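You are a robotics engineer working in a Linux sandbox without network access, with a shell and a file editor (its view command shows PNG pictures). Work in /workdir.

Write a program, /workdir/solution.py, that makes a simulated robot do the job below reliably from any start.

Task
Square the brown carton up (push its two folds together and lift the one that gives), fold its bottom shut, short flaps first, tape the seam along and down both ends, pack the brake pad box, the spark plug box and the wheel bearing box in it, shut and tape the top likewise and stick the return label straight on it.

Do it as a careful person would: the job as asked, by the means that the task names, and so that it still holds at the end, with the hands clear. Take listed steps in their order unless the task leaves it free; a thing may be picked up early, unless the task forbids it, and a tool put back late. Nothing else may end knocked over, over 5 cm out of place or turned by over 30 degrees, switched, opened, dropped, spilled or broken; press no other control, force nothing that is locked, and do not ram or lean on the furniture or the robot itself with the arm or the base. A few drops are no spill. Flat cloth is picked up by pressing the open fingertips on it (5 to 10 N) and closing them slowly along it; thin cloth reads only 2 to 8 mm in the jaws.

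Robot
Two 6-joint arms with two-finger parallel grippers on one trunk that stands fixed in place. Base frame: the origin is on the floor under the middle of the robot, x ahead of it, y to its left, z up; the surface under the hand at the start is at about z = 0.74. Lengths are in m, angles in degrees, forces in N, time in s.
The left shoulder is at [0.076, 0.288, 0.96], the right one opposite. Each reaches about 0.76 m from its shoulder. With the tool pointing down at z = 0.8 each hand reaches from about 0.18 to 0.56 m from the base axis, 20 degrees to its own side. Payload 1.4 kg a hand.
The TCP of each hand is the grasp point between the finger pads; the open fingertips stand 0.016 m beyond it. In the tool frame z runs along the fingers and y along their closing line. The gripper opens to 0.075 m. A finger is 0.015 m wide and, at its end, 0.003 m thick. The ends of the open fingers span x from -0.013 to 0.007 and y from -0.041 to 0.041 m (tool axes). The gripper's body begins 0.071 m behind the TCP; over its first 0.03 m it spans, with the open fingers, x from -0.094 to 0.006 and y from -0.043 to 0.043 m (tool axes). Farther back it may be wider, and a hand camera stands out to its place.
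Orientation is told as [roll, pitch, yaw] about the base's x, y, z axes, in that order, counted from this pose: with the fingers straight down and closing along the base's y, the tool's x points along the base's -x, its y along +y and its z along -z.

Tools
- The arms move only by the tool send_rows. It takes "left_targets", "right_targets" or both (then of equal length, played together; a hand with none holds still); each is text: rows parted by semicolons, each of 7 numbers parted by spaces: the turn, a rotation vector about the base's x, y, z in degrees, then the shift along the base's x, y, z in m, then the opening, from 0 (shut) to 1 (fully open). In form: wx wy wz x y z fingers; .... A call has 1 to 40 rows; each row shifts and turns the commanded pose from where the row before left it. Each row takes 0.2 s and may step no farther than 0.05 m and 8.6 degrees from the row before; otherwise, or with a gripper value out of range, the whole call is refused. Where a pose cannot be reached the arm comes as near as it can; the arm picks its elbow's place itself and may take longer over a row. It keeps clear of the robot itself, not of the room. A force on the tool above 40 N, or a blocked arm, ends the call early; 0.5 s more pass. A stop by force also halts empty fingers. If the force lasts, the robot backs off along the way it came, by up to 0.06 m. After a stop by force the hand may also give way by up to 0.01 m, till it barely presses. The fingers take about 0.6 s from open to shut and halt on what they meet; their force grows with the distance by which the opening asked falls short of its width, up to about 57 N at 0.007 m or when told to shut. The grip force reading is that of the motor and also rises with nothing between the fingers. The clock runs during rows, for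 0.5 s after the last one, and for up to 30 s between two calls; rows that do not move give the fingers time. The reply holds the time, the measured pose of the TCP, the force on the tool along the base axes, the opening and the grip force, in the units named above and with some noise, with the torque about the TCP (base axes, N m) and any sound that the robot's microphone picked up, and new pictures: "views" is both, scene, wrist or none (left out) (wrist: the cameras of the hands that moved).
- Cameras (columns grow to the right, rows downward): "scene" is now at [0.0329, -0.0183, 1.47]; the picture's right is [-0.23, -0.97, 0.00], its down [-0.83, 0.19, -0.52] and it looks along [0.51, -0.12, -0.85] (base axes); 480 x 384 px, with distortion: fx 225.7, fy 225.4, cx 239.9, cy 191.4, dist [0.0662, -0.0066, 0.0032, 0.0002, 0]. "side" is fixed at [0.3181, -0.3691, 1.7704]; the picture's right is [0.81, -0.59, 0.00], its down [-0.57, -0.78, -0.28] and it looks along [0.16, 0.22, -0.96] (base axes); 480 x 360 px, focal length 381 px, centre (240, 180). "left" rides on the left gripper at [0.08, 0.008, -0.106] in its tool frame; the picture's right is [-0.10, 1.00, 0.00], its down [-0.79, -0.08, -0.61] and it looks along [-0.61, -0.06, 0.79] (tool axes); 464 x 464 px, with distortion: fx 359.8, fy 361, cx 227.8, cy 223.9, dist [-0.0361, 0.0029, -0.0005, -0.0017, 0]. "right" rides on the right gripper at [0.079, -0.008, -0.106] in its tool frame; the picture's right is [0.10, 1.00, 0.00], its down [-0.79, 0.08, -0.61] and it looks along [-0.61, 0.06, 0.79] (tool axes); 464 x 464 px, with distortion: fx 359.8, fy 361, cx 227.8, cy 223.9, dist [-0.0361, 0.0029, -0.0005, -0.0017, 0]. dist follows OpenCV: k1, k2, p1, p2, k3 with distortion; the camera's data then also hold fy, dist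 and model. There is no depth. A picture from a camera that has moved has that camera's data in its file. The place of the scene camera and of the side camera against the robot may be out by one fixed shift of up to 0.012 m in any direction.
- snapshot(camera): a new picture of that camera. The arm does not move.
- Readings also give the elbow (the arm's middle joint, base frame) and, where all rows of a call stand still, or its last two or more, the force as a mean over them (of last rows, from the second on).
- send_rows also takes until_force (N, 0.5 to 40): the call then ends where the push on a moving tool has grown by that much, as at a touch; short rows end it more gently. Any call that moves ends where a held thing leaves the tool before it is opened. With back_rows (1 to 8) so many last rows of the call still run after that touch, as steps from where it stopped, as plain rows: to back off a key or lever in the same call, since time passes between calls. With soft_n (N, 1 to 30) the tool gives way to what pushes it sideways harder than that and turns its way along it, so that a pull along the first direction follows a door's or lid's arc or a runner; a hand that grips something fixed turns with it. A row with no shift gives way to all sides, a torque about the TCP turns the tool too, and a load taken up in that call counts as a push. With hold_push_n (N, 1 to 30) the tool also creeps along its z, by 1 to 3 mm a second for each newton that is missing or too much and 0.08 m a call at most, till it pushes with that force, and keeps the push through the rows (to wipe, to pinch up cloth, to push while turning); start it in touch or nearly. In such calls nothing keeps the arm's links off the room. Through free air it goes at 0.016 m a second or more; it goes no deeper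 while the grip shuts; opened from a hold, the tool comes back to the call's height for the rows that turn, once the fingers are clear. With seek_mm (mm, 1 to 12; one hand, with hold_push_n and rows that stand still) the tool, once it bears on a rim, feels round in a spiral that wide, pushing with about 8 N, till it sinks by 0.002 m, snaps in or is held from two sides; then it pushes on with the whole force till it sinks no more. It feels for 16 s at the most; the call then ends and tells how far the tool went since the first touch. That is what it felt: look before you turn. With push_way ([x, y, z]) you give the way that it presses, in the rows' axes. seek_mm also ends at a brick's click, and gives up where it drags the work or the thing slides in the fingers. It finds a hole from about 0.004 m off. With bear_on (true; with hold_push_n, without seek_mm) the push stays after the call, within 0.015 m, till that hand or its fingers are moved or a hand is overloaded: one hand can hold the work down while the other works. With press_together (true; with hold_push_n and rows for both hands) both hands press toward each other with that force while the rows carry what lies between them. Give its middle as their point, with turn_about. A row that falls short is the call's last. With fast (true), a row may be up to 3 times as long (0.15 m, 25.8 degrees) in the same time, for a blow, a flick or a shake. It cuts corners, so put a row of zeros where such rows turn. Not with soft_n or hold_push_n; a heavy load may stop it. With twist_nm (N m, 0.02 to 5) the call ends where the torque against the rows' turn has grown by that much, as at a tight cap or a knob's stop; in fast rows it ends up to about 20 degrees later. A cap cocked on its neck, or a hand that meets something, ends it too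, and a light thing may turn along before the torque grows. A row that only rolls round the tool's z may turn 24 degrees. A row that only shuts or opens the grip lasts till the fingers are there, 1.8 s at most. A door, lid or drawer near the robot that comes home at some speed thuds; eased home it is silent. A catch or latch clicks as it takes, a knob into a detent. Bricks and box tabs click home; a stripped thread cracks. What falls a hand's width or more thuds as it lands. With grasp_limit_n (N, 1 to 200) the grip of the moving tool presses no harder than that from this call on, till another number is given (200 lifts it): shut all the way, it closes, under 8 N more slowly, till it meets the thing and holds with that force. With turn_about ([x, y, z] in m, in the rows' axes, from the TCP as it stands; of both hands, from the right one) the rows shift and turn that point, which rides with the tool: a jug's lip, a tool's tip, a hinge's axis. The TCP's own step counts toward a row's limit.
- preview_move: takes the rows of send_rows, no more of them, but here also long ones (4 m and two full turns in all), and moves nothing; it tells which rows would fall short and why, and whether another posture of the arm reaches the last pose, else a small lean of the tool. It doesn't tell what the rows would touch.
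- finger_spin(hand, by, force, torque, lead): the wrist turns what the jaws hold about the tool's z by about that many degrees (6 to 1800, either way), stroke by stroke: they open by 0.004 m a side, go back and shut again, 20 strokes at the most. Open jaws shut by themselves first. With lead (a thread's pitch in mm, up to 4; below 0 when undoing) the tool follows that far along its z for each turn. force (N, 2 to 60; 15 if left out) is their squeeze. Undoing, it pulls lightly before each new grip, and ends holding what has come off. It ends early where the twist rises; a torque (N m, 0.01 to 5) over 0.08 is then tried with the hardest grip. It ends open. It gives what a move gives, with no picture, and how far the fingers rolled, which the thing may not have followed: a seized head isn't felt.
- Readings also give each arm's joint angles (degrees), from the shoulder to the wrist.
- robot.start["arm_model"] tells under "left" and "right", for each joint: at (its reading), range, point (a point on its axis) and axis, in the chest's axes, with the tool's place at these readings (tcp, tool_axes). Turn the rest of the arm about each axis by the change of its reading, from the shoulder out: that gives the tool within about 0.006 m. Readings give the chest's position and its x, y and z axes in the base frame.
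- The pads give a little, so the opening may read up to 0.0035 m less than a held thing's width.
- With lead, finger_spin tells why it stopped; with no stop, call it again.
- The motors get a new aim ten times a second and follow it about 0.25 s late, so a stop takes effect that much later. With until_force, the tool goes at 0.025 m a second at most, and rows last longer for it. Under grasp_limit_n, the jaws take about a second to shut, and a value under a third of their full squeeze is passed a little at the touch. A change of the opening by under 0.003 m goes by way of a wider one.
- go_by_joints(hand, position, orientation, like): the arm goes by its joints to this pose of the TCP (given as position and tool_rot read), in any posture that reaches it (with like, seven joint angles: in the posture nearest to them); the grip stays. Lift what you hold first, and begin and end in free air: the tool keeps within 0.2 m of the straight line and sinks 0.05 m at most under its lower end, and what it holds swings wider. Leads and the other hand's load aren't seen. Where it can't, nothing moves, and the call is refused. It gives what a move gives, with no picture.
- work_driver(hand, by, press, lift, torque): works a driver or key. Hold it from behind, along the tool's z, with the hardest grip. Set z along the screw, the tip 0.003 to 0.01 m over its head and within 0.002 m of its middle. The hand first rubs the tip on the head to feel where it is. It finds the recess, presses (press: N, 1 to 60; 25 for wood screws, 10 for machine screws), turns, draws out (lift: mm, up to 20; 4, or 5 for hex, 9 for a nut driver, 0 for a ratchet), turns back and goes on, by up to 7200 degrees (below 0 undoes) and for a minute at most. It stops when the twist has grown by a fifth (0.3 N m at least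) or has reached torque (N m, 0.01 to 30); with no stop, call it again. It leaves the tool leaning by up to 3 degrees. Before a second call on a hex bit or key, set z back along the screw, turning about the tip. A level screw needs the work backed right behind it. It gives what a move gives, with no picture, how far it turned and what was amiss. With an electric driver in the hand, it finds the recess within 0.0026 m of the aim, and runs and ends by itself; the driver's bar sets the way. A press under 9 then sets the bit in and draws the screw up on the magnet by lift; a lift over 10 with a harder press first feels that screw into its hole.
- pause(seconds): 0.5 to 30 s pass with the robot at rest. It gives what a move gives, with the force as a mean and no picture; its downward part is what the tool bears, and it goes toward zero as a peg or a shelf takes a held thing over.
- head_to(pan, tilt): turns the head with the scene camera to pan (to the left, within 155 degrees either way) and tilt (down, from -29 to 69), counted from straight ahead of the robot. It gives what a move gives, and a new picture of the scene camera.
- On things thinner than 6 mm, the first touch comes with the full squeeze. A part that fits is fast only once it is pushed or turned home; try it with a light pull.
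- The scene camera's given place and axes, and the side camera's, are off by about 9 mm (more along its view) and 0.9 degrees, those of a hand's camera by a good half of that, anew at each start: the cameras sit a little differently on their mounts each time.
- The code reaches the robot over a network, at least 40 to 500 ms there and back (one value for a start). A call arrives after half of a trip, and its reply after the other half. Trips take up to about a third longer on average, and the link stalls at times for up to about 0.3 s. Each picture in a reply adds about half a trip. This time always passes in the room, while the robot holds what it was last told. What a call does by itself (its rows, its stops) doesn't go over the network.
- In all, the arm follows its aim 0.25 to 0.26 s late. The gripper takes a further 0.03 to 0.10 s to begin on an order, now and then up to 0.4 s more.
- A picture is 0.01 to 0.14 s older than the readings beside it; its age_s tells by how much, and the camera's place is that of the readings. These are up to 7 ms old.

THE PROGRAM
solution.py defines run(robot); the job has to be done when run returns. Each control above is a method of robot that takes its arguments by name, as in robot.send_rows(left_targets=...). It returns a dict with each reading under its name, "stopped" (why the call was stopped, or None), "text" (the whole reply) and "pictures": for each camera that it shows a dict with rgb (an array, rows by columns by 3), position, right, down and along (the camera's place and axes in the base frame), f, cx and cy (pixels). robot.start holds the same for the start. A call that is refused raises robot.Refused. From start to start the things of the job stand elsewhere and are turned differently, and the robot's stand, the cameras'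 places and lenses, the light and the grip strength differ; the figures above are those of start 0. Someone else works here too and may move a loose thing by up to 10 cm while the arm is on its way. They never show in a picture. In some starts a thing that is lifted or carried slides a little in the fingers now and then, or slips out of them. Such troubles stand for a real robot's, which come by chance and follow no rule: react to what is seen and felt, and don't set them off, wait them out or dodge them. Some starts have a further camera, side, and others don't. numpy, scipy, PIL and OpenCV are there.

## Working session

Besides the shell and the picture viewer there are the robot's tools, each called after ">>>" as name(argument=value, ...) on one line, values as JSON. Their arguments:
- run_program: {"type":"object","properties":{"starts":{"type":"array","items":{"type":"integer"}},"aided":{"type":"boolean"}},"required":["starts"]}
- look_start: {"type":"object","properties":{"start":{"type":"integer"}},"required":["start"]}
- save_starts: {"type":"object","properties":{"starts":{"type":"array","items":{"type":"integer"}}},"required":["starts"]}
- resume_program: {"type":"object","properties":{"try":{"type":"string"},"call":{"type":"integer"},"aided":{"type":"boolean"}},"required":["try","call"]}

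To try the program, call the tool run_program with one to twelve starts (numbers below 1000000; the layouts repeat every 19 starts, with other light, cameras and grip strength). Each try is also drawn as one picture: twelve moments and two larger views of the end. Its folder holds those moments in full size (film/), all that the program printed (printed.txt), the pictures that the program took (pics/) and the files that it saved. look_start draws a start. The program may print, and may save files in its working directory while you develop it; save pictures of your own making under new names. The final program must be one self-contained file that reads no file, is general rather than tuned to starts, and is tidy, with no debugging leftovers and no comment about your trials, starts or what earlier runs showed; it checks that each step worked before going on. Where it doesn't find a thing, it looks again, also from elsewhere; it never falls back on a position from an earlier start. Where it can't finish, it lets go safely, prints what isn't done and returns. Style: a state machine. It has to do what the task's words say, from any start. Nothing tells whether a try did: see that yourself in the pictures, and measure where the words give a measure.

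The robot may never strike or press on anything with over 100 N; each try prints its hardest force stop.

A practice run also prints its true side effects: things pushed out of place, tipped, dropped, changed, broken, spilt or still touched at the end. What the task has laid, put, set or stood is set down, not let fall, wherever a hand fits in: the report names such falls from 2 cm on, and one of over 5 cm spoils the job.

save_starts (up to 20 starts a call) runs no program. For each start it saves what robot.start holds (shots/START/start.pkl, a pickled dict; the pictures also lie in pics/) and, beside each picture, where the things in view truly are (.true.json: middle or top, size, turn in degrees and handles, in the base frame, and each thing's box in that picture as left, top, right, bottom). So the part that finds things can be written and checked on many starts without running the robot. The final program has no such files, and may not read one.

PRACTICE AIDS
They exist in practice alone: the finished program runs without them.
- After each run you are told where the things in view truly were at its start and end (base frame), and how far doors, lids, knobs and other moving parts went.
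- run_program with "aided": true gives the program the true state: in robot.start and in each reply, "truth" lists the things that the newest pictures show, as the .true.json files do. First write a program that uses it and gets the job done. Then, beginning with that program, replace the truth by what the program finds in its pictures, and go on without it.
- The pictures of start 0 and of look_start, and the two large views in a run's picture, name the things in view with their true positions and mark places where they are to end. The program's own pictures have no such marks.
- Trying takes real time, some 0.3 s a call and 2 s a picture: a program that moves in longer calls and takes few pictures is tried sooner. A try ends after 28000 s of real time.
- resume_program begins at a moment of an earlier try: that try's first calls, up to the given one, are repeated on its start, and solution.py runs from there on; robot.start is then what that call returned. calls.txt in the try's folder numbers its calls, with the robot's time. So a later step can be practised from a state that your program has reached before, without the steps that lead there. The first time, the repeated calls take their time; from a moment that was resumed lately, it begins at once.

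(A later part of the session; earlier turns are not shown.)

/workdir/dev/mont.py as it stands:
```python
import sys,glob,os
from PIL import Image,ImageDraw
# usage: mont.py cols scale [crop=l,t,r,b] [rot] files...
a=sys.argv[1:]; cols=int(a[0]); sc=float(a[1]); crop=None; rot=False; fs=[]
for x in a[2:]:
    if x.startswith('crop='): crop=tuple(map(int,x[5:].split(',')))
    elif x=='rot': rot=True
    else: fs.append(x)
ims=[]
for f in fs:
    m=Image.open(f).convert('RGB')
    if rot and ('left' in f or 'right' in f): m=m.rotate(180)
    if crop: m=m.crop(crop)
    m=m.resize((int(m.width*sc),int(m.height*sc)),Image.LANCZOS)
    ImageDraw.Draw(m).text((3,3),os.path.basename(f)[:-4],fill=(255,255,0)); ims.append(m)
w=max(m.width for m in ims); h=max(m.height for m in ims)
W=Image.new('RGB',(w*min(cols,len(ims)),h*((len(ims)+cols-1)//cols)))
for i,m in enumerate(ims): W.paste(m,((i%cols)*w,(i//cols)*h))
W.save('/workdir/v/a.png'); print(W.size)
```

```bash
cd /workdir; cat src/d_eyes.py
```

```text
# ---------------------------------------------------------------- finding things

GAZE, OTHER_GAZES = (-15, 55), ((-45, 52), (15, 58))
FINGER_ENDS = np.array([(0.0052, side * 0.0392, TIP) for side in (1, -1)])
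JOINT_DOUBT, JOINT_PLAY = np.radians((0.7, 0.8, 0.8, 1.5, 1.5, 3.0)), np.radians([0.25] * 6)
HAND_CAMERA_DOUBT, HEAD_CAMERA_DOUBT = (0.005, 0.005, 0.01, 0.5, 0.5, 0.5), (0.008, 0.008, 0.012, 0.8, 0.8, 0.8)


class Unseen(Trouble):
    """A thing was not found in the pictures."""


def offset_pose(x):
    return x[:3], turn(x[3:])


def patches(mask, opening=1):
    """The pixels (column, row) of each patch in a mask, the largest patch first."""
    mask = cv2.morphologyEx(mask.astype(np.uint8), cv2.MORPH_OPEN, np.ones((opening,) * 2, np.uint8))
    count, labels, stats, _ = cv2.connectedComponentsWithStats(mask)
    return [np.argwhere(labels == n)[:, ::-1].astype(float) for n in 1 + np.argsort(-stats[1:, 4])[:12]]


def moved_blank(blank, x):
    middle = blank_block(blank).centre * (1, 1, 0)
    return Blank(middle + vec(x[0], x[1], 0) + yawed(x[2]) @ (blank.fold - middle), yawed(x[2]) @ blank.axes, blank.angle + sum(x[3:]))


class Eyes:
    """Takes pictures with calibrated cameras and finds the things of the job in them."""

    def __init__(self, body):
        self.body, self.gaze, self.table = body, None, None
        self.mounts = {camera: np.zeros(6) for camera in ('scene', *HANDS)}

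    def look(self, camera='scene', screens=(), gaze=GAZE):
        body = self.body
        if camera == 'scene' and gaze != self.gaze:
            body.call('head_to', pan=gaze[0], tilt=gaze[1])
            self.gaze = gaze
        view = View(body.call('snapshot', camera=camera)['pictures'][camera])
        view.camera, view.given = camera, view.pose
        if camera in HANDS:
            view.angles = body.arms[camera].angles(*body.read_pose(camera))[0]
            view.drive = np.tanh((body.arms[camera].angles(*body.aim[camera])[0] - body.arms[camera].errors - view.angles) / 0.005)
            view.given = compose(invert(body.read_pose(camera)), view.pose)
        self.mount(view, self.mounts[camera], body.arms[camera].errors if camera in HANDS else None)
        for h in HANDS:
            cover = np.vstack([hand_spheres(body.width(h) / 0.075), body.load[h][:0 if h == camera else None]])
            centres, radii = body.arms[h].spheres(body.arms[h].angles(*body.pose(h))[0], cover)
            spheres = np.c_[centres, radii + 0.003]
            view.spheres = np.vstack([view.spheres, spheres[np.linalg.norm(centres - view.pose[0], axis=1) > radii + 0.065]])
        view.screens = [DECK, *screens]
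        return view

    def mount(self, view, offset, errors=None):
        """Set a view's pose for this offset of its camera and these errors of its arm's joints."""
        view.pose = compose(view.given, offset_pose(offset))
        if errors is not None:
            view.pose = compose(self.body.arms[view.camera].chain(view.angles + errors)[:2], view.pose)

    def aims(self, h, targets, distance, blocks, opening=1.0):
        """Free tool poses with which the hand's camera has one of the targets that far away, above its fingers."""
        R = np.repeat(leanings(range(0, 76, 15), range(-180, 180, 30), range(-180, 180, 30)), len(targets), 0)
        sight = R @ unit(vec(-0.45, 0, 0.9))
        p = np.tile(targets, (len(R) // len(targets), 1)) - distance * sight - R @ vec(0.08, 0, -0.106)
        free = self.body.worth(h, p[:, None], R[:, None], [blocks], opening, margin=0.03, touching=False) > 0.7
        return p[free], R[free], sight[free]

    def calibration_poses(self, h, blank, blocks, count=8):
        """Poses that show two or more corners of the flat carton and differ much in each joint."""
        block = blank_block(blank)
        corners = block.centre + (np.array([(i, j, 0) for i in (1, -1) for j in (1, -1)]) * block.half) @ block.axes.T
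        p, R, sight = self.aims(h, np.vstack([block.centre, (corners + 2 * block.centre) / 3]), 0.39, blocks)
        seen = np.einsum('nij,nci->ncj', R @ turn(-38 * Y), corners - (p + R @ vec(0.08, 0, -0.106))[:, None])
        down, across = -seen[..., 0] / seen[..., 2], seen[..., 1] / seen[..., 2]
        good = (((np.abs(across) < 0.54) & (down > -0.54) & (down < 0.2)).sum(1) >= 2) & (sight[:, 2] < -0.6)
        q = self.body.arms[h].angles(p, R)[0]
        good &= (q[:, 1] > -0.4) & (np.abs(q[:, 0]) < 1.35)
        p, R, q = p[good], R[good], q[good] * (2, 1.5, 1.5, 1, 1, 0.6)
        apart, chosen = np.linalg.norm(q - q.mean(0), axis=1), []
        for _ in range(min(count, len(q))):
            chosen.append(np.argmax(apart))
            apart = np.minimum(apart if len(chosen) > 1 else np.inf, np.linalg.norm(q - q[chosen[-1]], axis=1))
        return [(p[k], R[k], 1.0) for k in sorted(chosen, key=lambda k: q[k, 5])]

    def place_view(self, view, plates, spread, reaches):
        """Move a view's camera till the flat carton fits. Returns the offset of the camera, and the share that fits."""
        pose = view.pose

        def build(x):
            view.pose = compose(pose, offset_pose(x))
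            return plates

        x, share = fit(view, view.colour('card'), build, spread, reaches, 1.0)
        build(x)
        return x, share

    def calibrate(self, views, scene, blank):
        """Find the errors of the joints and of the cameras' mounts from views of the flat carton.

        Each arm has six numbers for its camera, six for its joints' errors and six for their play.
        """
        plates = blank_plates(blank)
        views = [view for view in views if self.place_view(view, plates, [0.015] * 3 + [3] * 3, (70, 45, 25, 12, 6, 3))[1] > 0.6]
        edges, ends = [view.edges(view.colour('card'), plates, 3)[0] for view in views], []
        for h in HANDS:
            own = [view for view in views if view.camera == h]
            if len(own) < 5:
                raise Unseen('the %s camera does not see the flat carton' % h)
            self.mount(own[0], self.mounts[h], np.zeros(6))
            ends += [(own[0], k, fingertip(own, pixel)) for k, pixel in enumerate(own[0].project(self.finger_ends(own[0], np.zeros(6))))]
        spread = np.r_[0.02, 0.02, 2, 0.5, 2 * [*HAND_CAMERA_DOUBT, *JOINT_DOUBT, *JOINT_PLAY]]

        def residuals(x):
            parts, errors = dict(zip(HANDS, x[4:].reshape(2, 3, 6))), {}
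            for view in views:
                offset, error, play = parts[view.camera]
                errors[view] = error + play * view.drive
                self.mount(view, offset, errors[view])
            plates = blank_plates(moved_blank(blank, x[:4]))
            return np.concatenate([softened(view.misses(plates, found), 8) for view, found in zip(views, edges)] + [x / spread]
                                  + [(view.project(self.finger_ends(view, errors[view])[k]) - pixel) / 1.5 for view, k, pixel in ends if pixel is not None])

        x = least_squares(residuals, 0 * spread, x_scale=spread, max_nfev=15, ftol=1e-3).x
        for h, (offset, error, _) in zip(HANDS, x[4:].reshape(2, 3, 6)):
            self.mounts[h] = offset
            self.body.calibrate(h, error)
        self.mount(scene, np.zeros(6))
        self.mounts['scene'], share = self.place_view(scene, blank_plates(moved_blank(blank, x[:4])), HEAD_CAMERA_DOUBT, (10, 5, 2))
        print('   calibrated', len(views), round(share, 2), (8 * residuals(x)[:-48].std()).round(1), sum(e[2] is None for e in ends))  # DEV
        if share < 0.6:
            raise Unseen('the cameras do not agree')

    def finger_ends(self, view, errors):
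        p, R = self.body.arms[view.camera].chain(view.angles + errors)[:2]
        return p + FINGER_ENDS @ R.T

    # ------------------------------------------------------------ things on the table

    def find_table(self, view):
        """Note the corners of what is seen of the table."""
        pixels = np.vstack([patch for patch in patches(view.colour('table') > 0.5, 3) if len(patch) > 300] or [np.zeros((0, 2))])
        if len(pixels) < 2000:
            raise Unseen('the table is not seen')
        self.table = cv2.convexHull(view.on_level(pixels, TABLE)[:, :2].astype(np.float32))

    def within_table(self, points):
        """How far inside the table's edge each point lies."""
        return np.array([cv2.pointPolygonTest(self.table, (float(x), float(y)), True) for x, y in np.reshape(points, (-1, 3))[:, :2]])

    def spots(self, view, mask, height, opening=1):
        """The patches of a mask that lie on the table, as points at that height above it."""
        found = [view.on_level(patch, TABLE + height) for patch in patches(mask & ~view.hidden(), opening)]
        return [points for points in found if self.within_table(points.mean(0))[0] > -0.03]

    def match(self, view, image, blocks_at, pose, reach, turns, slack=0.0015):
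        """The pose near a given one at which some blocks cover a patch in the image, and how well they do."""
        worth, x = view.search(image, lambda x: blocks_at(nudged(pose, x)), reach, turns)
        pose, scale = nudged(pose, x), view.focal[0] / np.linalg.norm(pose[0] - view.pose[0])
        x, share = fit(view, image, lambda x: blocks_at(nudged(pose, x)), (0.01, 0.01, 8),
                       [max(2, scale * k) for k in (0.012, 0.006, 0.003)], max(0.8, slack * scale))
        return nudged(pose, x), share

    def stand(self, view):
        white = view.colour('white')
        image = np.minimum(cv2.morphologyEx(white, cv2.MORPH_CLOSE, np.ones((21, 21))), np.maximum(white, 1 - view.colour('table')))
        for points in self.spots(view, white > 0.5, 0.13, 3):
            if len(points) > 400:
                pose, share = self.match(view, image, lambda pose: [sheet_on(standing(STAND, pose))], (points.mean(0), np.eye(3)), 0.12, range(-20, 21, 5), 0.006)
                if share > 0.4:
                    return sheet_on(standing(STAND, pose), 0.12)
        raise Unseen('the leaflet is not seen')

    def feeder(self, view):
        """The feeder is the dark thing on the table; the label on it tells its pose."""
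        image = cv2.morphologyEx(view.colour('white'), cv2.MORPH_CLOSE, np.ones((3, 3)))
        for points in self.spots(view, cv2.dilate(view.colour('dark'), np.ones((3, 3))) > 0.5, 0.06, 3):
            if len(points) > 60 and self.within_table(points.mean(0))[0] > 0.03:
                pose, share = self.match(view, image, lambda pose: [label_on(standing(FEEDER, pose))], (points.mean(0), np.eye(3)), 0.05, range(-70, 71, 7))
                if share > 0.5:
                    return standing(FEEDER, pose)
        raise Unseen('the label feeder is not seen')

    def gun(self, view):
        """The tape gun, lying on either side."""
        image, found = view.colour('red'), []
        for points in self.spots(view, image > 0.5, 0.04, 2)[:2]:
            for axes in (np.eye(3), turn(180 * X)):
                found.append(self.match(view, image, gun_red_parts, (points.mean(0) * (1, 1, 0) + (TABLE + 0.029) * Z, axes), 0.15, range(0, 360, 6)))
        gun, share = max(found, key=lambda match: match[1], default=(None, 0))
        if share < 0.7:
            raise Unseen('the tape gun is not seen')
        return gun

    def box(self, view, name):
        """A box is what is not table and lies nearer to its own colour than to that of the other boxes."""
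        far = {other: cv2.distanceTransform(np.uint8(cv2.erode(view.colour(other), np.ones((2, 2))) < 0.5), cv2.DIST_L2, 3) for other in BOXES}
        image = (1 - view.colour('table')) * (far[name] <= np.min(list(far.values()), axis=0))
        for points in self.spots(view, view.colour(name) > 0.5, 0.015)[:3]:
            pose, share = self.match(view, image, lambda pose: [standing(BOXES[name], pose)], (points.mean(0), np.eye(3)), 0.035, range(-90, 90, 9), 0.003)
            if share > 0.4:
                return standing(BOXES[name], pose)
        raise Unseen('the %s box is not seen' % name)

    def flat_blank(self, view):
        """The flat carton, wherever it lies. The slots between its flaps tell left from right."""
        image = view.colour('card') * ramp(view.colour('warm'), 0.3, 0.2)
        for points in self.spots(view, image > 0.9, 0, 3)[:1]:
            blank_at = lambda pose: Blank((pose[0] + pose[1][:, 0] * (LENGTH + WIDTH) / 2) * (1, 1, 0) + TABLE * Z, pose[1], 0.0)
            pose, share = self.match(view, image, lambda pose: blank_plates(blank_at(pose)), (points.mean(0), np.eye(3)), 0.08, range(0, 180, 6), 0.006)
            blanks = [blank_at((pose[0], yawed(half_turn) @ pose[1])) for half_turn in (0, 180)]
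            slots = np.array([[(-WIDTH + dx, side * y, 0.008) for side in (1, -1) for y in np.linspace(0.065, 0.125, 8)] for dx in (-0.004, 0, 0.004)])
            if share > 0.5:
                return min(blanks, key=lambda blank: view.sample(view.rgb[..., 0], view.project(blank.fold + slots @ blank.axes.T)).min(0).mean())
        raise Unseen('the flat carton is not seen')

    def has_left(self, view, blocks):
        """Whether the table shows where these blocks should be."""
        inside = cv2.erode(view.silhouette(blocks), np.ones((5, 5))) > 0
        return inside.any() and (view.colour('table')[inside] > 0.7).mean() > 0.04

    # ------------------------------------------------------------ close looks

    def close_by(self, view, image, blocks_at, pose, name):
        """A thing's pose as a hand's camera sees it. Its size in the picture counts half toward its height."""
        pose = self.match(view, image, blocks_at, pose, 0.035, range(-12, 13, 6), 0.002)[0]

        def moved(x):
            return pose[0] + x[:3], yawed(x[3]) @ pose[1]

        x, share = fit(view, image, lambda x: blocks_at(moved(x)), (0.006, 0.006, 0.005, 3), (10, 6, 3), 1.8)
        print('   close', name, round(share, 2), round(x[2], 3))  # DEV
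        if share < 0.5:
            raise Unseen('the %s is not where it was' % name)
        return moved(x * (0.5, 0.5, 0.5, 1))

    def box_close_by(self, view, name, box):
        return Block(*self.close_by(view, 1 - view.colour('table'), lambda pose: [Block(*pose, box.half)], box[:2], name + ' box'), box.half)

    def gun_close_by(self, view, gun):
        return self.close_by(view, view.colour('red'), gun_red_parts, gun, 'tape gun')

    def label_close_by(self, view, feeder):
        image = cv2.morphologyEx(view.colour('white'), cv2.MORPH_CLOSE, np.ones((7, 7)))
        return Block(*self.close_by(view, image, lambda pose: [Block(*pose, LABEL)], label_on(feeder)[:2], 'label'), LABEL)

    def gun_in_hand(self, view, grasp):
        """The grasp as the hand's camera shows it: the gun may slide along its handle and pivot between the pads."""
        hand = self.body.pose('right')

        def slid(x):
            return grasp[0] + x[:3], turn(vec(0, *x[3:])) @ grasp[1]

        def blocks(x):
            gun = compose(hand, invert(slid(x)))
            return [gun_handle(gun)] + disc(*gun, 0.0545, 0.0245, 24)

        x, share = fit(view, view.colour('gun'), blocks, (0.01, 0.002, 0.005, 1.2, 1.5), (80, 40, 16, 6), 2)
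        print('   in hand', x, round(share, 2))  # DEV
        if share < 0.5:
            raise Unseen('the tape gun has moved in the hand')
        return slid(x)

    # ------------------------------------------------------------ the carton

    def taped(self, view, carton, points):
        """The share of these points on the carton that are of a warmer colour than the card beside them, of those in sight."""
        beside = np.vstack([points + side * 0.05 * carton.axes[:, 1] for side in (1, -1)])
        points, beside = (spots[view.sees(spots, [carton.trunk()])] for spots in (points, beside))
        if min(len(points), len(beside)) < 5:
            raise Unseen('the tape is out of sight')
        tape, card = (view.sample(view.colour('warm'), view.project(spots)) for spots in (points, beside))
        return (tape > np.median(card) + 0.04).mean()

    def label_on_carton(self, view, carton, lane):
        image = cv2.morphologyEx(view.colour('white'), cv2.MORPH_CLOSE, np.ones((3, 3)))
        pose, share = self.match(view, image, lambda pose: [Block(*pose, LABEL)], (carton.at(0, lane, HEIGHT / 2 + CARD), carton.axes), 0.07, range(-40, 41, 5))
        if share < 0.6:
            raise Unseen('the label is not seen on the carton')
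        return Block(*pose, LABEL)

    def card(self, view):
        """The colour of card, but not where the other things are."""
        return view.colour('card') * (1 - view.colour('red'))

    def blank(self, view, guess):
        """The carton before it is square, near a guess or else at any angle of its walls."""
        image, middle, found = self.card(view), blank_block(guess).centre * (1, 1, 0), []
        for angle in (guess.angle, 0, 20, 45, 70, 90, 115, 140):
            blank = guess._replace(fold=guess.fold + middle - blank_block(guess._replace(angle=angle)).centre * (1, 1, 0), angle=angle)
            blank = moved_blank(blank, view.search(image, lambda x: blank_plates(moved_blank(blank, x)), 0.15, range(-30, 31, 6))[1])
            x, share = fit(view, image, lambda x: blank_plates(moved_blank(blank, x)), (0.01, 0.01, 8, 15), (6, 4, 2))
            found.append((share, moved_blank(blank, x)))
            if share > 0.85:
                break
        share, blank = max(found, key=lambda match: match[0])
        if share < 0.6:
            raise Unseen('the carton is not seen')
        return blank._replace(angle=max(blank.angle, 0.0))

    def flap_angles(self, view, image, carton, shear):
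        """The flaps' angles that best explain where there is card and how it is shaded."""
        pixels = np.argwhere(cv2.dilate(view.silhouette(Carton(carton.centre, carton.axes, [-15] * 4, carton.legs).blocks()), np.ones((3, 3))) & ~view.hidden())
        is_card, light = image[tuple(pixels.T)], np.log(view.rgb[tuple(pixels.T)].sum(-1) + 30)
        origin, rays = view.pose[0], view.rays(pixels[:, ::-1].astype(float))

        def cast(block):
            depth = pierced(origin, rays, [block])
            spot = (origin + np.minimum(depth, 9)[:, None] * rays - block.centre) @ block.axes / block.half
            face = np.argmax(np.abs(spot), axis=1)
            return depth, block.axes.T[face] * np.sign(spot[np.arange(len(face)), face])[:, None]

        def nearest(a, b):
            front = a[0] < b[0]
            return np.where(front, a[0], b[0]), np.where(front[:, None], a[1], b[1])

        def cost(depth, normal):
            seen = np.isfinite(depth)
            both = seen & (is_card > 0.5)
            rise = (origin[2] + depth[both] * rays[both, 2] - carton.at(0, 0, HEIGHT / 2)[2])[:, None]
            terms = np.c_[np.ones(both.sum()), normal[both], normal[both, 2:] * np.minimum(rise, 0), np.minimum(rise, 0)]
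            weights = np.linalg.solve(terms.T @ terms + 1e-3 * np.eye(6), terms.T @ light[both])
            return (np.abs(is_card - seen).sum() + np.minimum(((terms @ weights - light[both]) / 0.4) ** 2, 1).sum()) / len(seen)

        def flap(i, angle):
            return cast(Carton(carton.centre, carton.axes, [angle] * 4).plates(shear)[i])

        flaps = list(carton.flaps)
        body = reduce(nearest, map(cast, carton.plates(shear)[4:] + [standing(vec(LENGTH, WIDTH, CARD) / 2, (carton.centre, carton.axes))]))
        for i in (2, 3, 0, 1):
            if i < 2 and min(flaps[2:]) > 35:
                break
            rest = reduce(nearest, [flap(k, flaps[k]) for k in range(4) if k != i], body)
            angles = np.arange(-12, 105 if i < 2 else 89 if carton.flaps[i] > 35 else 65, 4.0)
            flaps[i] = float(min(angles, key=lambda a: cost(*nearest(rest, flap(i, a))) + 0.008 * min(abs(a - carton.flaps[i]) / 30, 1)))
        return flaps

    def carton(self, view, guess, reach=0.15):
        """The squared carton near a guess."""
        image, found = self.card(view), []
        loose = guess.axes[2, 2] > 0.5 and min(guess.flaps) < 90
        spread = np.r_[0.012, 0.012, 10, 12 if guess.legs and max(guess.flaps) < 60 else 2, [4] * 4 if loose else []]

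        def varied(carton, x):
            return Carton(*nudged((carton.centre, carton.axes), x), np.add(carton.flaps, x[4:] if len(x) > 4 else 0), carton.legs)

        def refined(carton, shear, reaches):
            x, share = fit(view, image, lambda x: varied(carton, x).plates(shear + x[3]), spread, reaches)
            return varied(carton, x), shear + x[3], share

        near = varied(guess, view.search(image, lambda x: varied(guess, x).blocks(), reach, (-20, 0, 20))[1] * (1, 1, 0))
        for degrees in (0, 12, -12, 24, -24, 40, -40):
            found.append(refined(varied(near, view.search(image, lambda x: varied(near, x).blocks(), 0.03, [degrees])[1]), 0, (6, 4, 2)))
            if found[-1][2] > 0.85:
                break
        carton, shear, share = max(found, key=lambda match: match[2])
        if loose:
            carton.flaps = self.flap_angles(view, image, carton, shear)
            carton, shear, share = refined(carton, shear, (3, 2))
        if share < 0.7:
            raise Unseen('the carton is not seen as it should be')
        return carton
```

```bash
cd /workdir; cat dev/hook.py dev/jhook.py dev/xroute.py dev/rp.py; for s in 22 23; do echo "=== $s"; cut -c1-170 runs/101_start$s/dev.txt | tail -40; done
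```

```text
import pickle, sys, time
np.set_printoptions(precision=4,suppress=True,linewidth=200)
A=vec
def R2rpy(R): return Rotation.from_matrix(R@DOWN).as_euler('xyz',degrees=True)
class Dev(Body):
    def __init__(s,robot,state=None):
        if state and 'arm_model' not in robot.start:
            robot.start['arm_model']=ARM
        Body.__init__(s,robot); s.log=[]; s.n=0; s.last=robot.start
        if state:
            s.aim={h:(np.array(state[h][0]),tool(*state[h][1])) for h in HANDS}; s.opening={h:state[h][2] for h in HANDS}; s.n=state['n']
    def state(s):
        d={h:([round(float(v),5) for v in s.aim[h][0]],[round(float(v),3) for v in R2rpy(s.aim[h][1])],float(s.opening[h])) for h in HANDS}; d['n']=s.n
        return d
    def call(s,name,**k):
        if s.log: s.log[-1]['state']=s.state()
        r=Body.call(s,name,**k); s.n+=1; s.last=r
        if 'heard' in r.get('text',''): print('>%d%s'%(s.n,r['text'].split('heard:')[1].split('\n')[0]),end=' ')
        s.log.append(dict(n=s.n,name=name,state=s.state(),r={k:v for k,v in s.reading.items() if k!='pictures'},pics={c:{a:b for a,b in p.items() if a!='rgb'} for c,p in r['pictures'].items()}))
        for c,p in r['pictures'].items(): cv2.imwrite('c%03d_%s.png'%(s.n,c),np.ascontiguousarray(p['rgb'][:,:,::-1]))
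        return r
    def flush(s):
        if s.log: s.log[-1]['state']=s.state()
        pickle.dump(s.log,open('log.pkl','wb'))
    def truth(s): return {t['name']:t for t in s.last.get('truth') or []}
    def rep(s,tag='',cam='scene'):
        for c in cam.split(): s.call('snapshot',camera=c)
        T=s.truth(); c=T.get('brown carton',{})
        print(s.n,tag,'Fl',s.force('left').round(),'Fr',s.force('right').round(),c.get('centre'),c.get('yaw'),c.get('tilt'),'|',' '.join('%s %.0f'%(''.join(w[0] for w in n.split()[2:]),t['now']) for n,t in T.items() if 'now' in t and 'back wall' not in n and abs(t['now'])>2.5))
        for n,t in T.items():
            if ('tape' in n or 'strip' in n) and 'gun' not in n: print(t)
def run(robot):
    b=Dev(robot,globals().get('STATE'))
    try: exp(b)
    except Trouble as e: print('TROUBLE',b.n,e,[v for k,v in b.last.items() if 'reach' in k])
    finally: b.flush()
def seq(L): return {h:[w[h] for w in L] for h in L[0]}
ARM={'left': {'at': [35.11, 22.28, 0.0, 83.17, 74.2, 90.71, 34.28], 'range': [[-148.0, 173.0], [-88.0, 118.0], [0.0, 0.0], [2.0, 175.0], [-88.0, 88.0], [2.0, 178.0], [-118.0, 118.0]], 'point': [[0.06, 0.3, -0.0409], [0.0763, 0.2885, 0.0], [0.0763, 0.2885, 0.0], [0.1582, 0.2309, 0.2443], [0.3645, 0.0859, 0.2368], [0.3972, 0.0629, 0.1631], [0.3653, 0.0859, 0.1275]], 'axis': [[0.0, 0.0, -1.0], [0.5752, 0.818, 0.0], [0.0, 0.0, 0.0], [0.5752, 0.818, 0.0], [0.5752, 0.818, 0.0], [0.818, -0.5752, 0.006], [-0.012, -0.0068, 0.9999]], 'slides': [False, False, False, False, False, False, False], 'tcp': [0.3229, 0.0874, -0.004], 'tool_axes': [[-0.9998, 0.0145, -0.0119], [0.0144, 0.9999, 0.0069], [0.012, 0.0068, -0.9999]]}, 'right': {'at': [8.15, 2.92, 0.0, 107.4, 69.72, 90.65, 7.78], 'range': [[-148.0, 173.0], [-88.0, 118.0], [0.0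, 0.0], [2.0, 175.0], [-88.0, 88.0], [2.0, 178.0], [-118.0, 118.0]], 'point': [[0.06, -0.3, -0.0409], [0.0798, -0.2971, 0.0], [0.0798, -0.2971, 0.0], [0.0931, -0.2952, 0.2637], [0.3412, -0.2597, 0.2348], [0.3802, -0.2541, 0.1608], [0.3412, -0.2601, 0.1255]], 'axis': [[0.0, 0.0, 1.0], [-0.1417, 0.9899, 0.0], [0.0, 0.0, 0.0], [-0.1417, 0.9899, 0.0], [-0.1417, 0.9899, 0.0], [-0.9899, -0.1417, 0.0006], [0.001, -0.0113, -0.9999]], 'slides': [False, False, False, False, False, False, False], 'tcp': [0.2973, -0.2619, -0.0055], 'tool_axes': [[-1.0, -0.0064, -0.0009], [-0.0064, 0.9999, -0.0113], [0.001, -0.0113, -0.9999]]}}
import base64, traceback
DRY='dry' in sys.argv[0]
def freeze(o):
    if isinstance(o,Carton): return ('$C',o.centre.tolist(),o.axes.tolist(),[float(v) for v in o.flaps],o.legs)
    if isinstance(o,np.ndarray): return ('$A',o.tolist())
    if hasattr(o,'_fields'): return ('$N',type(o).__name__,[freeze(v) for v in o])
    if isinstance(o,dict): return {k:freeze(v) for k,v in o.items()}
    if isinstance(o,(list,tuple)): return type(o)(freeze(v) for v in o)
    return o.item() if isinstance(o,np.generic) else o
def thaw(o):
    if isinstance(o,tuple) and o and isinstance(o[0],str) and o[0][:1]=='$':
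        return Carton(np.array(o[1]),np.array(o[2]),o[3],o[4]) if o[0]=='$C' else np.array(o[1]) if o[0]=='$A' else globals()[o[1]](*thaw(o[2]))
    if isinstance(o,dict): return {k:thaw(v) for k,v in o.items()}
    if isinstance(o,(list,tuple)): return type(o)(thaw(v) for v in o)
    return o
def run(robot):
    b=Dev(robot,globals().get('STATE')); job=Job(b,Eyes(b)); state='survey'; marks=[]; b.job=job
    if 'JOB' in globals():
        state=JOB['state']; job.__dict__.update(thaw(JOB['job'])); b.load={h:v.reshape(-1,4) for h,v in thaw(JOB['load']).items()}; b.weight={h:(3.6 if h=='right' else 2.0)*(len(b.load[h])>3) for h in HANDS}; job.eyes.gaze=GAZE; job.eyes.mounts=thaw(JOB['mounts']); job.eyes.table=np.float32(JOB['table']); [b.arms[h].calibrate(np.array(JOB['errors'][h])) for h in HANDS]; b.random=np.random.default_rng(JOB['n']); job.places or not job.work_x or job.plan_places()
    try:
        for _ in range(120):
            marks.append(dict(n=b.n,state=state,job=freeze({k:v for k,v in job.__dict__.items() if k not in('body','eyes','failures','visits')}),load=freeze(b.load),mounts=freeze(job.eyes.mounts),table=None if job.eyes.table is None else job.eyes.table.tolist(),errors={h:b.arms[h].errors.tolist() for h in HANDS}))
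            if len(marks)<2 or marks[-2]['state']!=state: print('##',b.n,state)
            if state in STOP or not hasattr(job,state) or sum(m['state']==state for m in marks[-9:])>7 or job.visits['recover']>globals().get('MAXREC',4): break
            state=job.step(state)
    finally: b.flush(); pickle.dump(marks,open('marks.pkl','wb'))
if DRY: Body.lags=lambda *a: False

NAMES={'stand':('leaflet',90),'feeder':('label feeder',90),'spark':('spark plug box',180),'brake':('brake pad box',180),'bearing':('wheel bearing box',90)}
def versus(job):
    T={**{t['name']:t for t in job.body.robot.start.get('truth') or []},**job.body.truth()}; out=[]
    L=[(n,b.centre,heading(b.axes[:,0]),*NAMES[n]) for n,b in job.things.items() if n!='stand']
    if job.gun: L.append(('gun',job.gun[0]+job.gun[1]@GUN_MIDDLE,heading(job.gun[1][:,0]),'red tape gun',360))
    if job.blank: L.append(('blank',job.blank.fold-0.12*job.blank.axes[:,0],heading(-job.blank.axes[:,0]),'brown carton',360))
    print('   vs',*['%s %s %.0f'%(n,((c-T[tn]['centre'])[:2]*1000).round().astype(int),wrap(hd-T[tn]['yaw'],per)) for n,c,hd,tn,per in L if tn in T],sep='|')
_sa=Job.see_all
def see_all(s): _sa(s); s.eyes.mounts['scene'].any() and versus(s)
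Job.see_all=see_all

_sc=Job.see_carton
def see_carton(s):
    try: c=_sc(s)
    finally:
        T=s.body.truth(); t=T.get('brown carton',{})
    fl=' '.join('%s %.0f'%(''.join(w[0] for w in n.split()[2:]),t['now']) for n,t in T.items() if 'now' in t and abs(t['now'])>2.5)
    if t: print('   K',s.body.n,(c.centre[:2]*1e3).round().astype(int),round(heading(c.axes[:,0])),np.round(c.flaps).astype(int),'| true',(np.array(t['centre'][:2])*1e3).round().astype(int),round(t['yaw']),fl)
    return c
Job.see_carton=see_carton

_T=Trouble.__init__
def _ti(s,*a):
    Exception.__init__(s,*a); s.where=[f.name+':%d'%f.lineno for f in traceback.extract_stack()[-4:-1]]
Trouble.__init__=_ti
Trouble.__str__=lambda s:'%s %s'%(s.args[0][:150],s.where)

_roll=Job.roll
def roll(s,*a,**k):
    r=_roll(s,*a,**k)
    if globals().get('ROLLS'):
        g=compose(s.body.pose('right'),invert(s.grasp)); K=s.carton; b=s.body; I=lambda v:' '.join('%d'%round(x) for x in v)
        print(b.n,I(1e3*K.axes.T@(g[0]+g[1]@ROLLER-K.at(0,0,TOP))),'a%.0f'%math.degrees(math.atan2(-g[1][:,0]@K.axes[:,0],-g[1][2,0])),'F',I((K.axes.T@b.force('right'))[[0,2]]),'L',I(K.axes.T@b.force('left')))
    return r
Job.roll=roll

import builtins
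_out=None if DRY else open('dev.txt','w')
def print(*a,**k):
    if DRY: return builtins.print(*a,**k)
    builtins.print(*a,**k,file=_out,flush=True); s=str(a[0]) if a else ''
    if globals().get('LOUD') or s[:1] not in ' >#' and not s.startswith(('left','right')): builtins.print(*(str(x)[:110] for x in a),**k)
_route=Body.route
def route(s,h,start,goal,blocks,margin=0.025):
    try: return _route(s,h,start,goal,blocks,margin)
    except NoWay:
        for p in(start,goal):
            q=s.arms[h].angles(*p)[0]; g=s.gaps(h,q,blocks)[0]; print(h,p[0],np.degrees(q).round(),'room',s.arms[h].room(*p).round(),'gap',g.min().round(3),g.argmin(),'own',s.gaps(h,q,blocks,None,False)[0].min().round(3))
        raise
Body.route=route
# replay helper: job state of a run at call n, with eyes that replay its pictures
exec(open('/workdir/dev/eb.py').read()); exec(open('/workdir/src/e_job.py').read())
_j=open('/workdir/dev/jhook.py').read(); exec(_j[_j.index('def thaw'):_j.index('def run(')])
def job_at(t,n):
    M=[m for m in pickle.load(open(rd(t)+'/marks.pkl','rb')) if m['n']<=n][-1]
    E=eyes(t); J=Job(E.body,E); J.__dict__.update(thaw(M['job'])); E.mounts=thaw(M['mounts']); E.gaze=GAZE
    E.table=None if M['table'] is None else np.float32(M['table']); E.body.load={h:v.reshape(-1,4) for h,v in thaw(M['load']).items()}
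    for h in HANDS: E.body.arms[h].calibrate(np.array(M['errors'][h]))
    E.body.n=n; E.body.reading=log(t)[n]['r']; E.body.aim={h:(np.array(log(t)[n]['state'][h][0]),tool(*log(t)[n]['state'][h][1])) for h in HANDS}; E.body.opening={h:log(t)[n]['state'][h][2] for h in HANDS}
    return J,E
=== 22
   K 294 [ 377 -155] 93 [0 0 0 0] | true [ 375 -156] -88 rw 88
   pinch ('left', 3, 30, 0.02, 18) 0.82
   K 308 [ 356 -103] 96 [2 2 0 3] | true [440 -95] -85 rw 88
## 308 pack
   pack spark [-2.52 -1.27 -0.02  0.63]
   close spark box 0.88 -0.001
   K 333 [ 356 -103] 96 [3 2 0 4] | true [440 -95] -85 rw 88
   pack brake [-2.52 -1.27 -0.02  0.65]
   close brake box 1.0 -0.002
   K 358 [ 356 -102] 96 [ 2  1 -1  3] | true [440 -95] -85 rw 88
   pack bearing [-2.62 -1.37 -0.12  1.  ]
   close bearing box 0.27 -0.004
Trouble in pack: the bearing box is not where it was ['pick_box:2025', 'box_close_by:1164', 'close_by:1160'].
## 360 recover
   K 366 [ 356 -102] 96 [2 1 0 3] | true [440 -95] -85 rw 88
## 366 pack
   pack bearing [-2.6  -1.35 -0.1   1.  ]
   close bearing box 0.17 -0.004
Trouble in pack: the bearing box is not where it was ['pick_box:2025', 'box_close_by:1164', 'close_by:1160'].
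## 368 recover
   K 374 [ 356 -103] 96 [4 2 0 3] | true [440 -95] -85 rw 88
## 374 pack
   pack bearing [-2.69 -1.44 -0.2   1.  ]
   close bearing box 0.19 -0.004
Trouble in pack: the bearing box is not where it was ['pick_box:2025', 'box_close_by:1164', 'close_by:1160'].
## 376 recover
   K 382 [ 356 -102] 96 [ 3  1 -1  3] | true [440 -95] -85 rw 88
## 382 pack
   pack bearing [-2.64 -1.39 -0.14  1.  ]
   close bearing box 0.24 -0.004
Trouble in pack: the bearing box is not where it was ['pick_box:2025', 'box_close_by:1164', 'close_by:1160'].
## 384 recover
   K 390 [ 356 -102] 96 [ 2  1 -1  3] | true [440 -95] -85 rw 88
## 390 pack
   pack bearing [-2.62 -1.37 -0.12  1.  ]
   close bearing box 0.21 -0.004
Trouble in pack: the bearing box is not where it was ['pick_box:2025', 'box_close_by:1164', 'close_by:1160'].
## 392 recover
   K 398 [ 356 -102] 96 [2 1 0 3] | true [440 -95] -85 rw 88
## 398 pack
=== 23
## 0 survey
   calibrated 16 1.0 1.4 0
   vs|feeder [-7 -8] -0|spark [-7 -6] 2|brake [-4 -4] -3|bearing [-4 -8] 0|gun [-11  -1] -2|blank [-8 -7] 0
## 44 clear
   loosen [0.243 0.035 0.766] [-0.    -0.035  0.   ] 0.6950000000000001
   close spark box 0.98 -0.002
   aside spark [0.26  0.32  0.752] 0.9
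   loosen [0.249 0.164 0.774] [0.    0.035 0.   ] 0.0826288424348981
   loosen [0.25  0.182 0.774] [0.    0.035 0.   ] 0.6950000000000001
   loosen [0.249 0.202 0.774] [-0.   -0.06  0.  ] -0.1044858331432376
   loosen [0.249 0.17  0.774] [0.    0.035 0.   ] 0.038043478882791526
   loosen [0.25  0.193 0.774] [0.052 0.03  0.   ] 0.27754838738829724
```

```bash
cd /workdir; cat src/d_view.py | head -120; python3 dev/mont.py 3 1 runs/101_start22/c360_left.png runs/101_start22/c368_left.png runs/101_start22/c366_scene.png; ls runs/101_start23 | head -60 | tr '\n' ' '
```

```text
# ---------------------------------------------------------------- pictures

def cube_edges(count):
    """Points along the edges of the cube from -1 to 1, and the axis along which each edge runs."""
    steps = np.linspace(-1, 1, 2 * count + 1)[1::2]
    points = [np.roll((t, a, b), k) for k in range(3) for a in (1, -1) for b in (1, -1) for t in steps]
    return np.array(points), np.repeat(np.eye(3, dtype=bool), 4 * count, axis=0)


CUBE, CUBE_RUN = cube_edges(14)
TEAL = np.float32([100, 141, 137])
Contour = namedtuple('Contour', 'owner local pixel normal rim')
Contour.__doc__ = """Points on the visible edges of blocks; normals point outward, and on the rim the background lies beyond."""


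def pierced(origin, rays, blocks):
    """How far each ray runs, in its own lengths, before it meets one of the blocks."""
    first = np.full(len(rays), np.inf)
    for block in blocks:
        way = rays @ block.axes + 1e-12
        middle, half = (block.centre - origin) @ block.axes / way, block.half / np.abs(way)
        near, far = (middle - half).max(-1), (middle + half).min(-1)
        first = np.where((near < far) & (near > 0), np.minimum(first, near), first)
    return first


def on_blocks(blocks, owner, local):
    centres, axes, halves = (np.array(part)[owner] for part in zip(*blocks))
    return centres + np.einsum('nij,nj->ni', axes, local * halves)


class View:
    """A picture, its camera's pose (axes: right, down, along), and what stood in the way when it was taken."""

    def __init__(self, picture):
        rgb = np.asarray(picture['rgb'], np.float32)
        r, g, b = np.moveaxis(rgb / (rgb.sum(-1, keepdims=True) + 30), -1, 0)
        table = (g - r > 0.06) & (np.abs(g - b) < 0.04)
        self.rgb = rgb * (TEAL / np.median(rgb[table], axis=0) if table.mean() > 0.02 else 1)
        self.focal, self.middle = vec(picture['f'], picture.get('fy', picture['f'])), vec(picture['cx'], picture['cy'])
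        self.lens = np.array(picture.get('dist', [0] * 5), float)
        axes = np.array([picture[k] for k in ('right', 'down', 'along')], float).T
        self.pose = np.array(picture['position'], float), Rotation.from_matrix(axes).as_matrix()
        self.spheres, self.screens = np.zeros((0, 4)), []

    def project(self, points):
        v = (points - self.pose[0]) @ self.pose[1]
        x, y = (np.clip(v[..., k] / np.maximum(v[..., 2], 1e-3), -2, 2) for k in (0, 1))
        r, k = x * x + y * y, self.lens
        gain = 1 + r * (k[0] + r * (k[1] + r * k[4]))
        return np.stack([x * gain + 2 * k[2] * x * y + k[3] * (r + 2 * x * x),
                         y * gain + 2 * k[3] * x * y + k[2] * (r + 2 * y * y)], -1) * self.focal + self.middle

    def rays(self, pixels):
        flat = cv2.undistortPoints(((pixels - self.middle) / self.focal).reshape(-1, 1, 2), np.eye(3), self.lens)
        return np.c_[flat[:, 0], np.ones(len(flat))] @ self.pose[1].T

    def on_level(self, pixels, z):
        rays = self.rays(np.asarray(pixels, float))
        return self.pose[0] + rays * (z - self.pose[0][2]) / rays[:, 2:]

    def sample(self, image, pixels):
        flat = pixels.reshape(-1, pixels.shape[-2], 2).astype(np.float32)
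        values = cv2.remap(image, flat[..., 0], flat[..., 1], cv2.INTER_LINEAR, borderMode=cv2.BORDER_REPLICATE)
        return values.reshape(pixels.shape[:-1] + image.shape[2:])

    def sees(self, points, blocks=()):
        """Whether points lie in the picture, and behind neither the arms, the screens nor these blocks."""
        rays, pixels = points - self.pose[0], self.project(points)
        far = np.linalg.norm(rays, axis=1)
        seen = (np.abs(pixels - self.middle) < self.middle - 4).all(1) & (rays @ self.pose[1][:, 2] > 0.5 * far)
        seen &= pierced(self.pose[0], rays, [*blocks, *self.screens]) > 1 - 0.002 / far
        offsets = self.spheres[:, :3] - self.pose[0]
        depth = (rays / far[:, None]) @ offsets.T
        behind_sphere = ((offsets ** 2).sum(1) - depth ** 2 < self.spheres[:, 3] ** 2) & (depth > 0) & (depth < far[:, None] + self.spheres[:, 3])
        return seen & ~behind_sphere.any(1)

    def contour(self, blocks, screens=()):
        owner, local, run = [], [], []
        for n, block in enumerate(blocks):
            facing = (CUBE * ((self.pose[0] - block.centre) @ block.axes) > block.half) & ~CUBE_RUN
            keep = (facing.sum(1) == 1) & (CUBE_RUN @ block.half > 0.006)
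            owner += [n] * keep.sum()
            local.append(CUBE[keep])
            run.append(CUBE_RUN[keep] @ block.axes.T)
        owner, local, run = np.array(owner, int), np.vstack(local), np.vstack(run)
        points = on_blocks(blocks, owner, local)
        pixel = self.project(points)
        normal = unit(self.project(points + 0.001 * run) - pixel + 1e-9)[:, ::-1] * (1, -1)
        normal *= np.sign((normal * (pixel - self.project(on_blocks(blocks, owner, 0.9 * local)))).sum(1))[:, None]
        rim = np.isinf(pierced(self.pose[0], self.rays(pixel + 2.5 * normal), blocks))
        seen = self.sees(points, [*blocks, *screens])
        return Contour(*(part[seen] for part in (owner, local, pixel, normal, rim)))

    def drops(self, image, contour, reach):
        """For each point of a contour: how far along its normal the image falls most steeply, and by how much."""
        offsets = np.arange(-reach - 2.5, reach + 2.6, 0.5)
        profile = self.sample(image, contour.pixel[:, None] + offsets[:, None] * contour.normal[:, None])
        fall, offsets = profile[:, :-4] - profile[:, 4:], offsets[2:-2]
        best = 3 + np.argmax((fall * (1 - 0.4 * (offsets / (reach + 1)) ** 2))[:, 3:-3], axis=1)
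        around = np.take_along_axis(fall, best[:, None] + np.arange(-3, 4), 1)
        weight = np.maximum(around - 0.5 * around[:, 3:4], 0) + 1e-6
        return offsets[best] + 0.5 * (weight @ np.arange(-3, 4)) / weight.sum(1), around[:, 3]

    def edges(self, image, blocks, reach):
        """The rim of the blocks, moved onto the edges that lie within reach of it in the image, and how many points it had."""
        contour = self.contour(blocks)
        contour = Contour(*(part[contour.rim] for part in contour))
        if not len(contour.rim):
            return contour, 0
        offset, fall = self.drops(image, contour, reach)
        found = contour._replace(pixel=contour.pixel + offset[:, None] * contour.normal)
        return Contour(*(part[fall > 0.2] for part in found)), len(fall)

    def misses(self, blocks, edges):
        """By how many pixels the blocks miss these edges."""
        return ((self.project(on_blocks(blocks, edges.owner, edges.local)) - edges.pixel) * edges.normal).sum(1)

(1440, 464)
c005_scene.png c006_scene.png c008_left.png c010_left.png c012_left.png c014_left.png c016_left.png c018_left.png c020_left.png c022_left.png c025_right.png c027_right.png c029_right.png c031_right.png c033_right.png c035_right.png c037_right.png c039_right.png c041_scene.png c042_scene.png c046_scene.png c056_scene.png c058_left.png c077_scene.png c079_scene.png c091_scene.png c093_scene.png c104_scene.png c106_scene.png c116_scene.png c118_scene.png c131_scene.png c133_scene.png c143_scene.png calls.txt dev.txt film film.png log.pkl marks.pkl pics printed.txt solution.py 
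```

View /workdir/v/a.png

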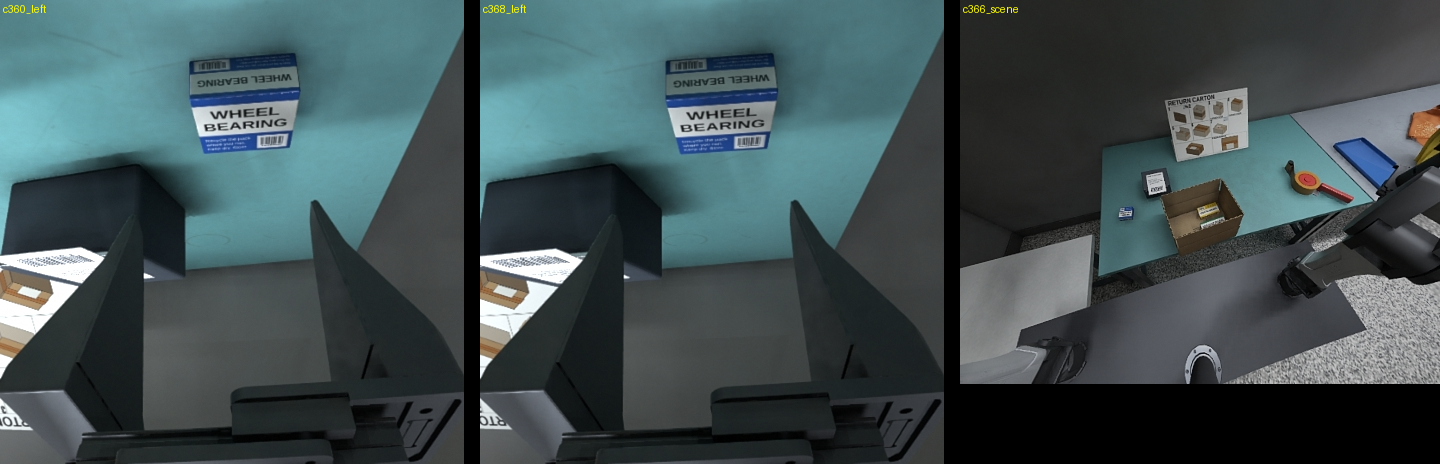

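```bash
cd /workdir; sed -n 120,207p src/d_view.py; cat dev/eb.py
```

```text
    def silhouette(self, blocks):
        mask = np.zeros(self.rgb.shape[:2], np.uint8)
        for block in blocks:
            pixels = self.project(block.centre + (np.sign(CUBE) * block.half) @ block.axes.T)
            cv2.fillConvexPoly(mask, cv2.convexHull(np.round(pixels * 16).astype(np.int32)), 1, shift=4)
        return mask

    def colour(self, name):
        """From 0 to 1, how much each pixel has the colour of that thing. The table serves as the measure of light."""
        r, g, b = np.moveaxis(self.rgb / (self.rgb.sum(-1, keepdims=True) + 30), -1, 0)
        return {'table': lambda: ramp(g - r, 0.04, 0.07) * ramp(np.abs(g - b - 0.01), 0.06, 0.035),
                'card': lambda: ramp(r - b, -0.06, 0.11),
                'warm': lambda: ramp(r - b, 0, 1),
                'red': lambda: ramp(r - 2 * g + b, 0.02, 0.2),
                'gun': lambda: ramp(r - g, 0.03, 0.14),
                'brake': lambda: ramp(np.minimum(g - b, g - r), 0.04, 0.08),
                'spark': lambda: ramp(np.minimum(g - b - 0.06, 0.35 - 2 * (r - g)), 0.07, 0.15),
                'bearing': lambda: ramp(b - g, 0.02, 0.08),
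                'white': lambda: ramp(self.rgb.min(-1), 100, 145) * ramp(np.abs(r - b), 0.09, 0.05),
                'dark': lambda: ramp(self.rgb.max(-1), 105, 80) * ramp(g - r, 0.07, 0.04)}[name]()

    def search(self, image, place, reach, turns):
        """The best match of the blocks place(x) to a patch in the image, over shifts within reach and these turns: its worth and x."""
        hidden, found = self.hidden(), []
        for degrees in turns:
            blocks = place(vec(0, 0, degrees))
            inside = self.silhouette(blocks)
            left, top, width, height = cv2.boundingRect(inside)
            if width < 3 or height < 3:
                continue
            centre = np.mean([block.centre for block in blocks], axis=0)
            scale = self.focal[0] / np.linalg.norm(centre - self.pose[0])
            rim, far = int(0.012 * scale) + 1, int(reach * scale) + 1
            inside = np.pad(inside[top:top + height, left:left + width], rim).astype(np.float32)
            around = cv2.dilate(inside, np.ones((2 * rim + 1,) * 2)) - inside
            patch = np.pad(np.where(hidden, np.float32(0.5), image), far + rim, constant_values=0.5)
            patch = patch[top:top + height + 2 * (far + rim), left:left + width + 2 * (far + rim)]
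            _, worth, _, spot = cv2.minMaxLoc(cv2.matchTemplate(patch, inside / inside.sum() - around / around.sum(), cv2.TM_CCORR))
            shift = self.on_level([self.project(centre) + spot - far], centre[2])[0] - centre
            found.append((worth, vec(shift[0], shift[1], degrees)))
        return max(found, key=lambda match: match[0], default=(0.0, np.zeros(3)))

    def hidden(self):
        """The pixels that the arms and the screens cover."""
        mask = self.silhouette(self.screens)
        for *centre, radius in self.spheres:
            depth = (centre - self.pose[0]) @ self.pose[1][:, 2]
            if depth > radius + 0.03:
                cv2.circle(mask, tuple(self.project(centre).astype(int).tolist()), int(self.focal[0] * radius / depth), 1, -1)
        return mask > 0


def ramp(values, low, high):
    return np.clip((values - low) / (high - low), 0, 1)


def softened(misses, tolerance):
    """Residuals that count less and less beyond the tolerance."""
    return np.sign(misses) * np.sqrt(np.log1p((misses / tolerance) ** 2))


def fit(view, image, build, spread, reaches, slack=0.8):
    """The parameters x that lay the rim of the blocks build(x) on the edges in the image, and the share of it that then fits.

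    spread holds how far each parameter is expected to lie from zero. build may also move the view.
    """
    x, spread = np.zeros(len(spread)), np.array(spread, float)
    for reach in reaches:
        edges, total = view.edges(image, build(x), reach)
        if len(edges.rim) < 10:
            return x * 0, 0.0
        x = least_squares(lambda x: np.r_[softened(view.misses(build(x), edges), max(slack, reach / 4)) / 2, x / spread],
                          x, x_scale=spread, max_nfev=8, ftol=1e-3).x
    return x, (np.abs(view.misses(build(x), edges)) < 2 * slack).sum() / total


def fingertip(views, expected):
    """The pixel of a fingertip's end, from pictures that a hand's camera took of different backgrounds."""
    left, top = np.round(expected).astype(int) - 45
    window = np.percentile([view.rgb[top:top + 100, left:left + 90].max(-1) for view in views], 75, axis=0)
    window = cv2.resize(window, None, fx=4, fy=4, interpolation=cv2.INTER_LINEAR)
    count, labels, stats, _ = cv2.connectedComponentsWithStats((window < 0.62 * np.median(window[:120])).astype(np.uint8))
    fingers = [n for n in range(1, count) if stats[n, 1] > 0 and stats[n, 1] + stats[n, 3] == len(window) and stats[n, 4] > 1000]
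    if not fingers:
        return None
    rows, columns = np.nonzero(labels == max(fingers, key=lambda n: stats[n, 3]))
    return vec(columns[rows < rows.min() + 10].mean(), rows.min()) / 4 - 0.4 + (left, top)
import sys,json,glob,time
exec(open('/workdir/dev/base.py').read()); exec(open('/workdir/src/d_view.py').read())
def start(i): return pickle.load(open(f'/workdir/shots/{i}/start.pkl','rb'))
def truth0(i):
    D={}
    for f in glob.glob(f'/workdir/shots/{i}/pics/*.true.json'):
        T=json.load(open(f)); D.update({t['name']:t for t in (T if isinstance(T,list) else T.get('things',T))})
    return D
_L={}
def rd(t): return glob.glob(f'/workdir/runs/{t}*')[0]
def log(t):
    if t not in _L: _L[t]={e['n']:e for e in pickle.load(open(rd(t)+'/log.pkl','rb'))}
    return _L[t]
def picture(t,n,c): return dict(log(t)[n]['pics'][c],rgb=cv2.imread(rd(t)+'/c%03d_%s.png'%(n,c))[:,:,::-1].copy())
def tru(t,n): return {x['name']:x for x in log(t)[n]['r'].get('truth') or []}
def save(ims,cols=9,name='a'):
    h=max(m.shape[0] for m in ims); w=max(m.shape[1] for m in ims); cols=min(cols,len(ims)); W=np.zeros((h*((len(ims)+cols-1)//cols),w*cols,3),np.uint8)
    for i,m in enumerate(ims): W[i//cols*h:i//cols*h+m.shape[0],i%cols*w:i%cols*w+m.shape[1]]=np.clip(m if m.ndim==3 else m[...,None],0,255)
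    cv2.imwrite(f'/workdir/v/{name}.png',W[:,:,::-1])
def draw(v,blocks,k=1,crop=None,image=None):
    im=cv2.resize(np.clip(v.rgb if image is None else np.dstack([image*255]*3),0,255).astype(np.uint8),None,fx=k,fy=k,interpolation=cv2.INTER_CUBIC)
    for bl in blocks:
        c=v.contour(bl)
        for u,r in zip(c.pixel,c.rim): cv2.circle(im,tuple(np.round(((u+.5)*k-.5)*16).astype(int)),16,(255,0,0) if r else (0,0,255),-1,shift=4)
    if crop is not None:
        u=np.clip((v.project(crop[0])*k).astype(int)-crop[1]//2,0,np.array(im.shape[1::-1])-crop[1]); im=im[u[1]:u[1]+crop[1],u[0]:u[0]+crop[1]]
    return im
exec(open('/workdir/src/d_eyes.py').read())
class Replay(Body):
    def __init__(s,t):
        L=log(t); s.t=t; r=dict(L[min(L)]['r']); r.setdefault('arm_model',ARM); r.setdefault('chest position',[0,0,.96])
        Body.__init__(s,type('R',(),dict(start=r))); s.n=None
    def call(s,name,**k):
        if name!='snapshot': return
        e=log(s.t)[s.n]; s.reading=e['r']; s.opening={h:e['state'][h][2] for h in HANDS}; s.aim={h:(np.array(e['state'][h][0]),tool(*e['state'][h][1])) for h in HANDS}
        return dict(pictures={k['camera']:picture(s.t,s.n,k['camera'])})
def eyes(t): return Eyes(Replay(t))
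def look(E,n,cam='scene',screens=()): E.body.n=n; return E.look(cam,screens)
def shots(t,cam): return [n for n,e in log(t).items() if cam in e['pics']]
```

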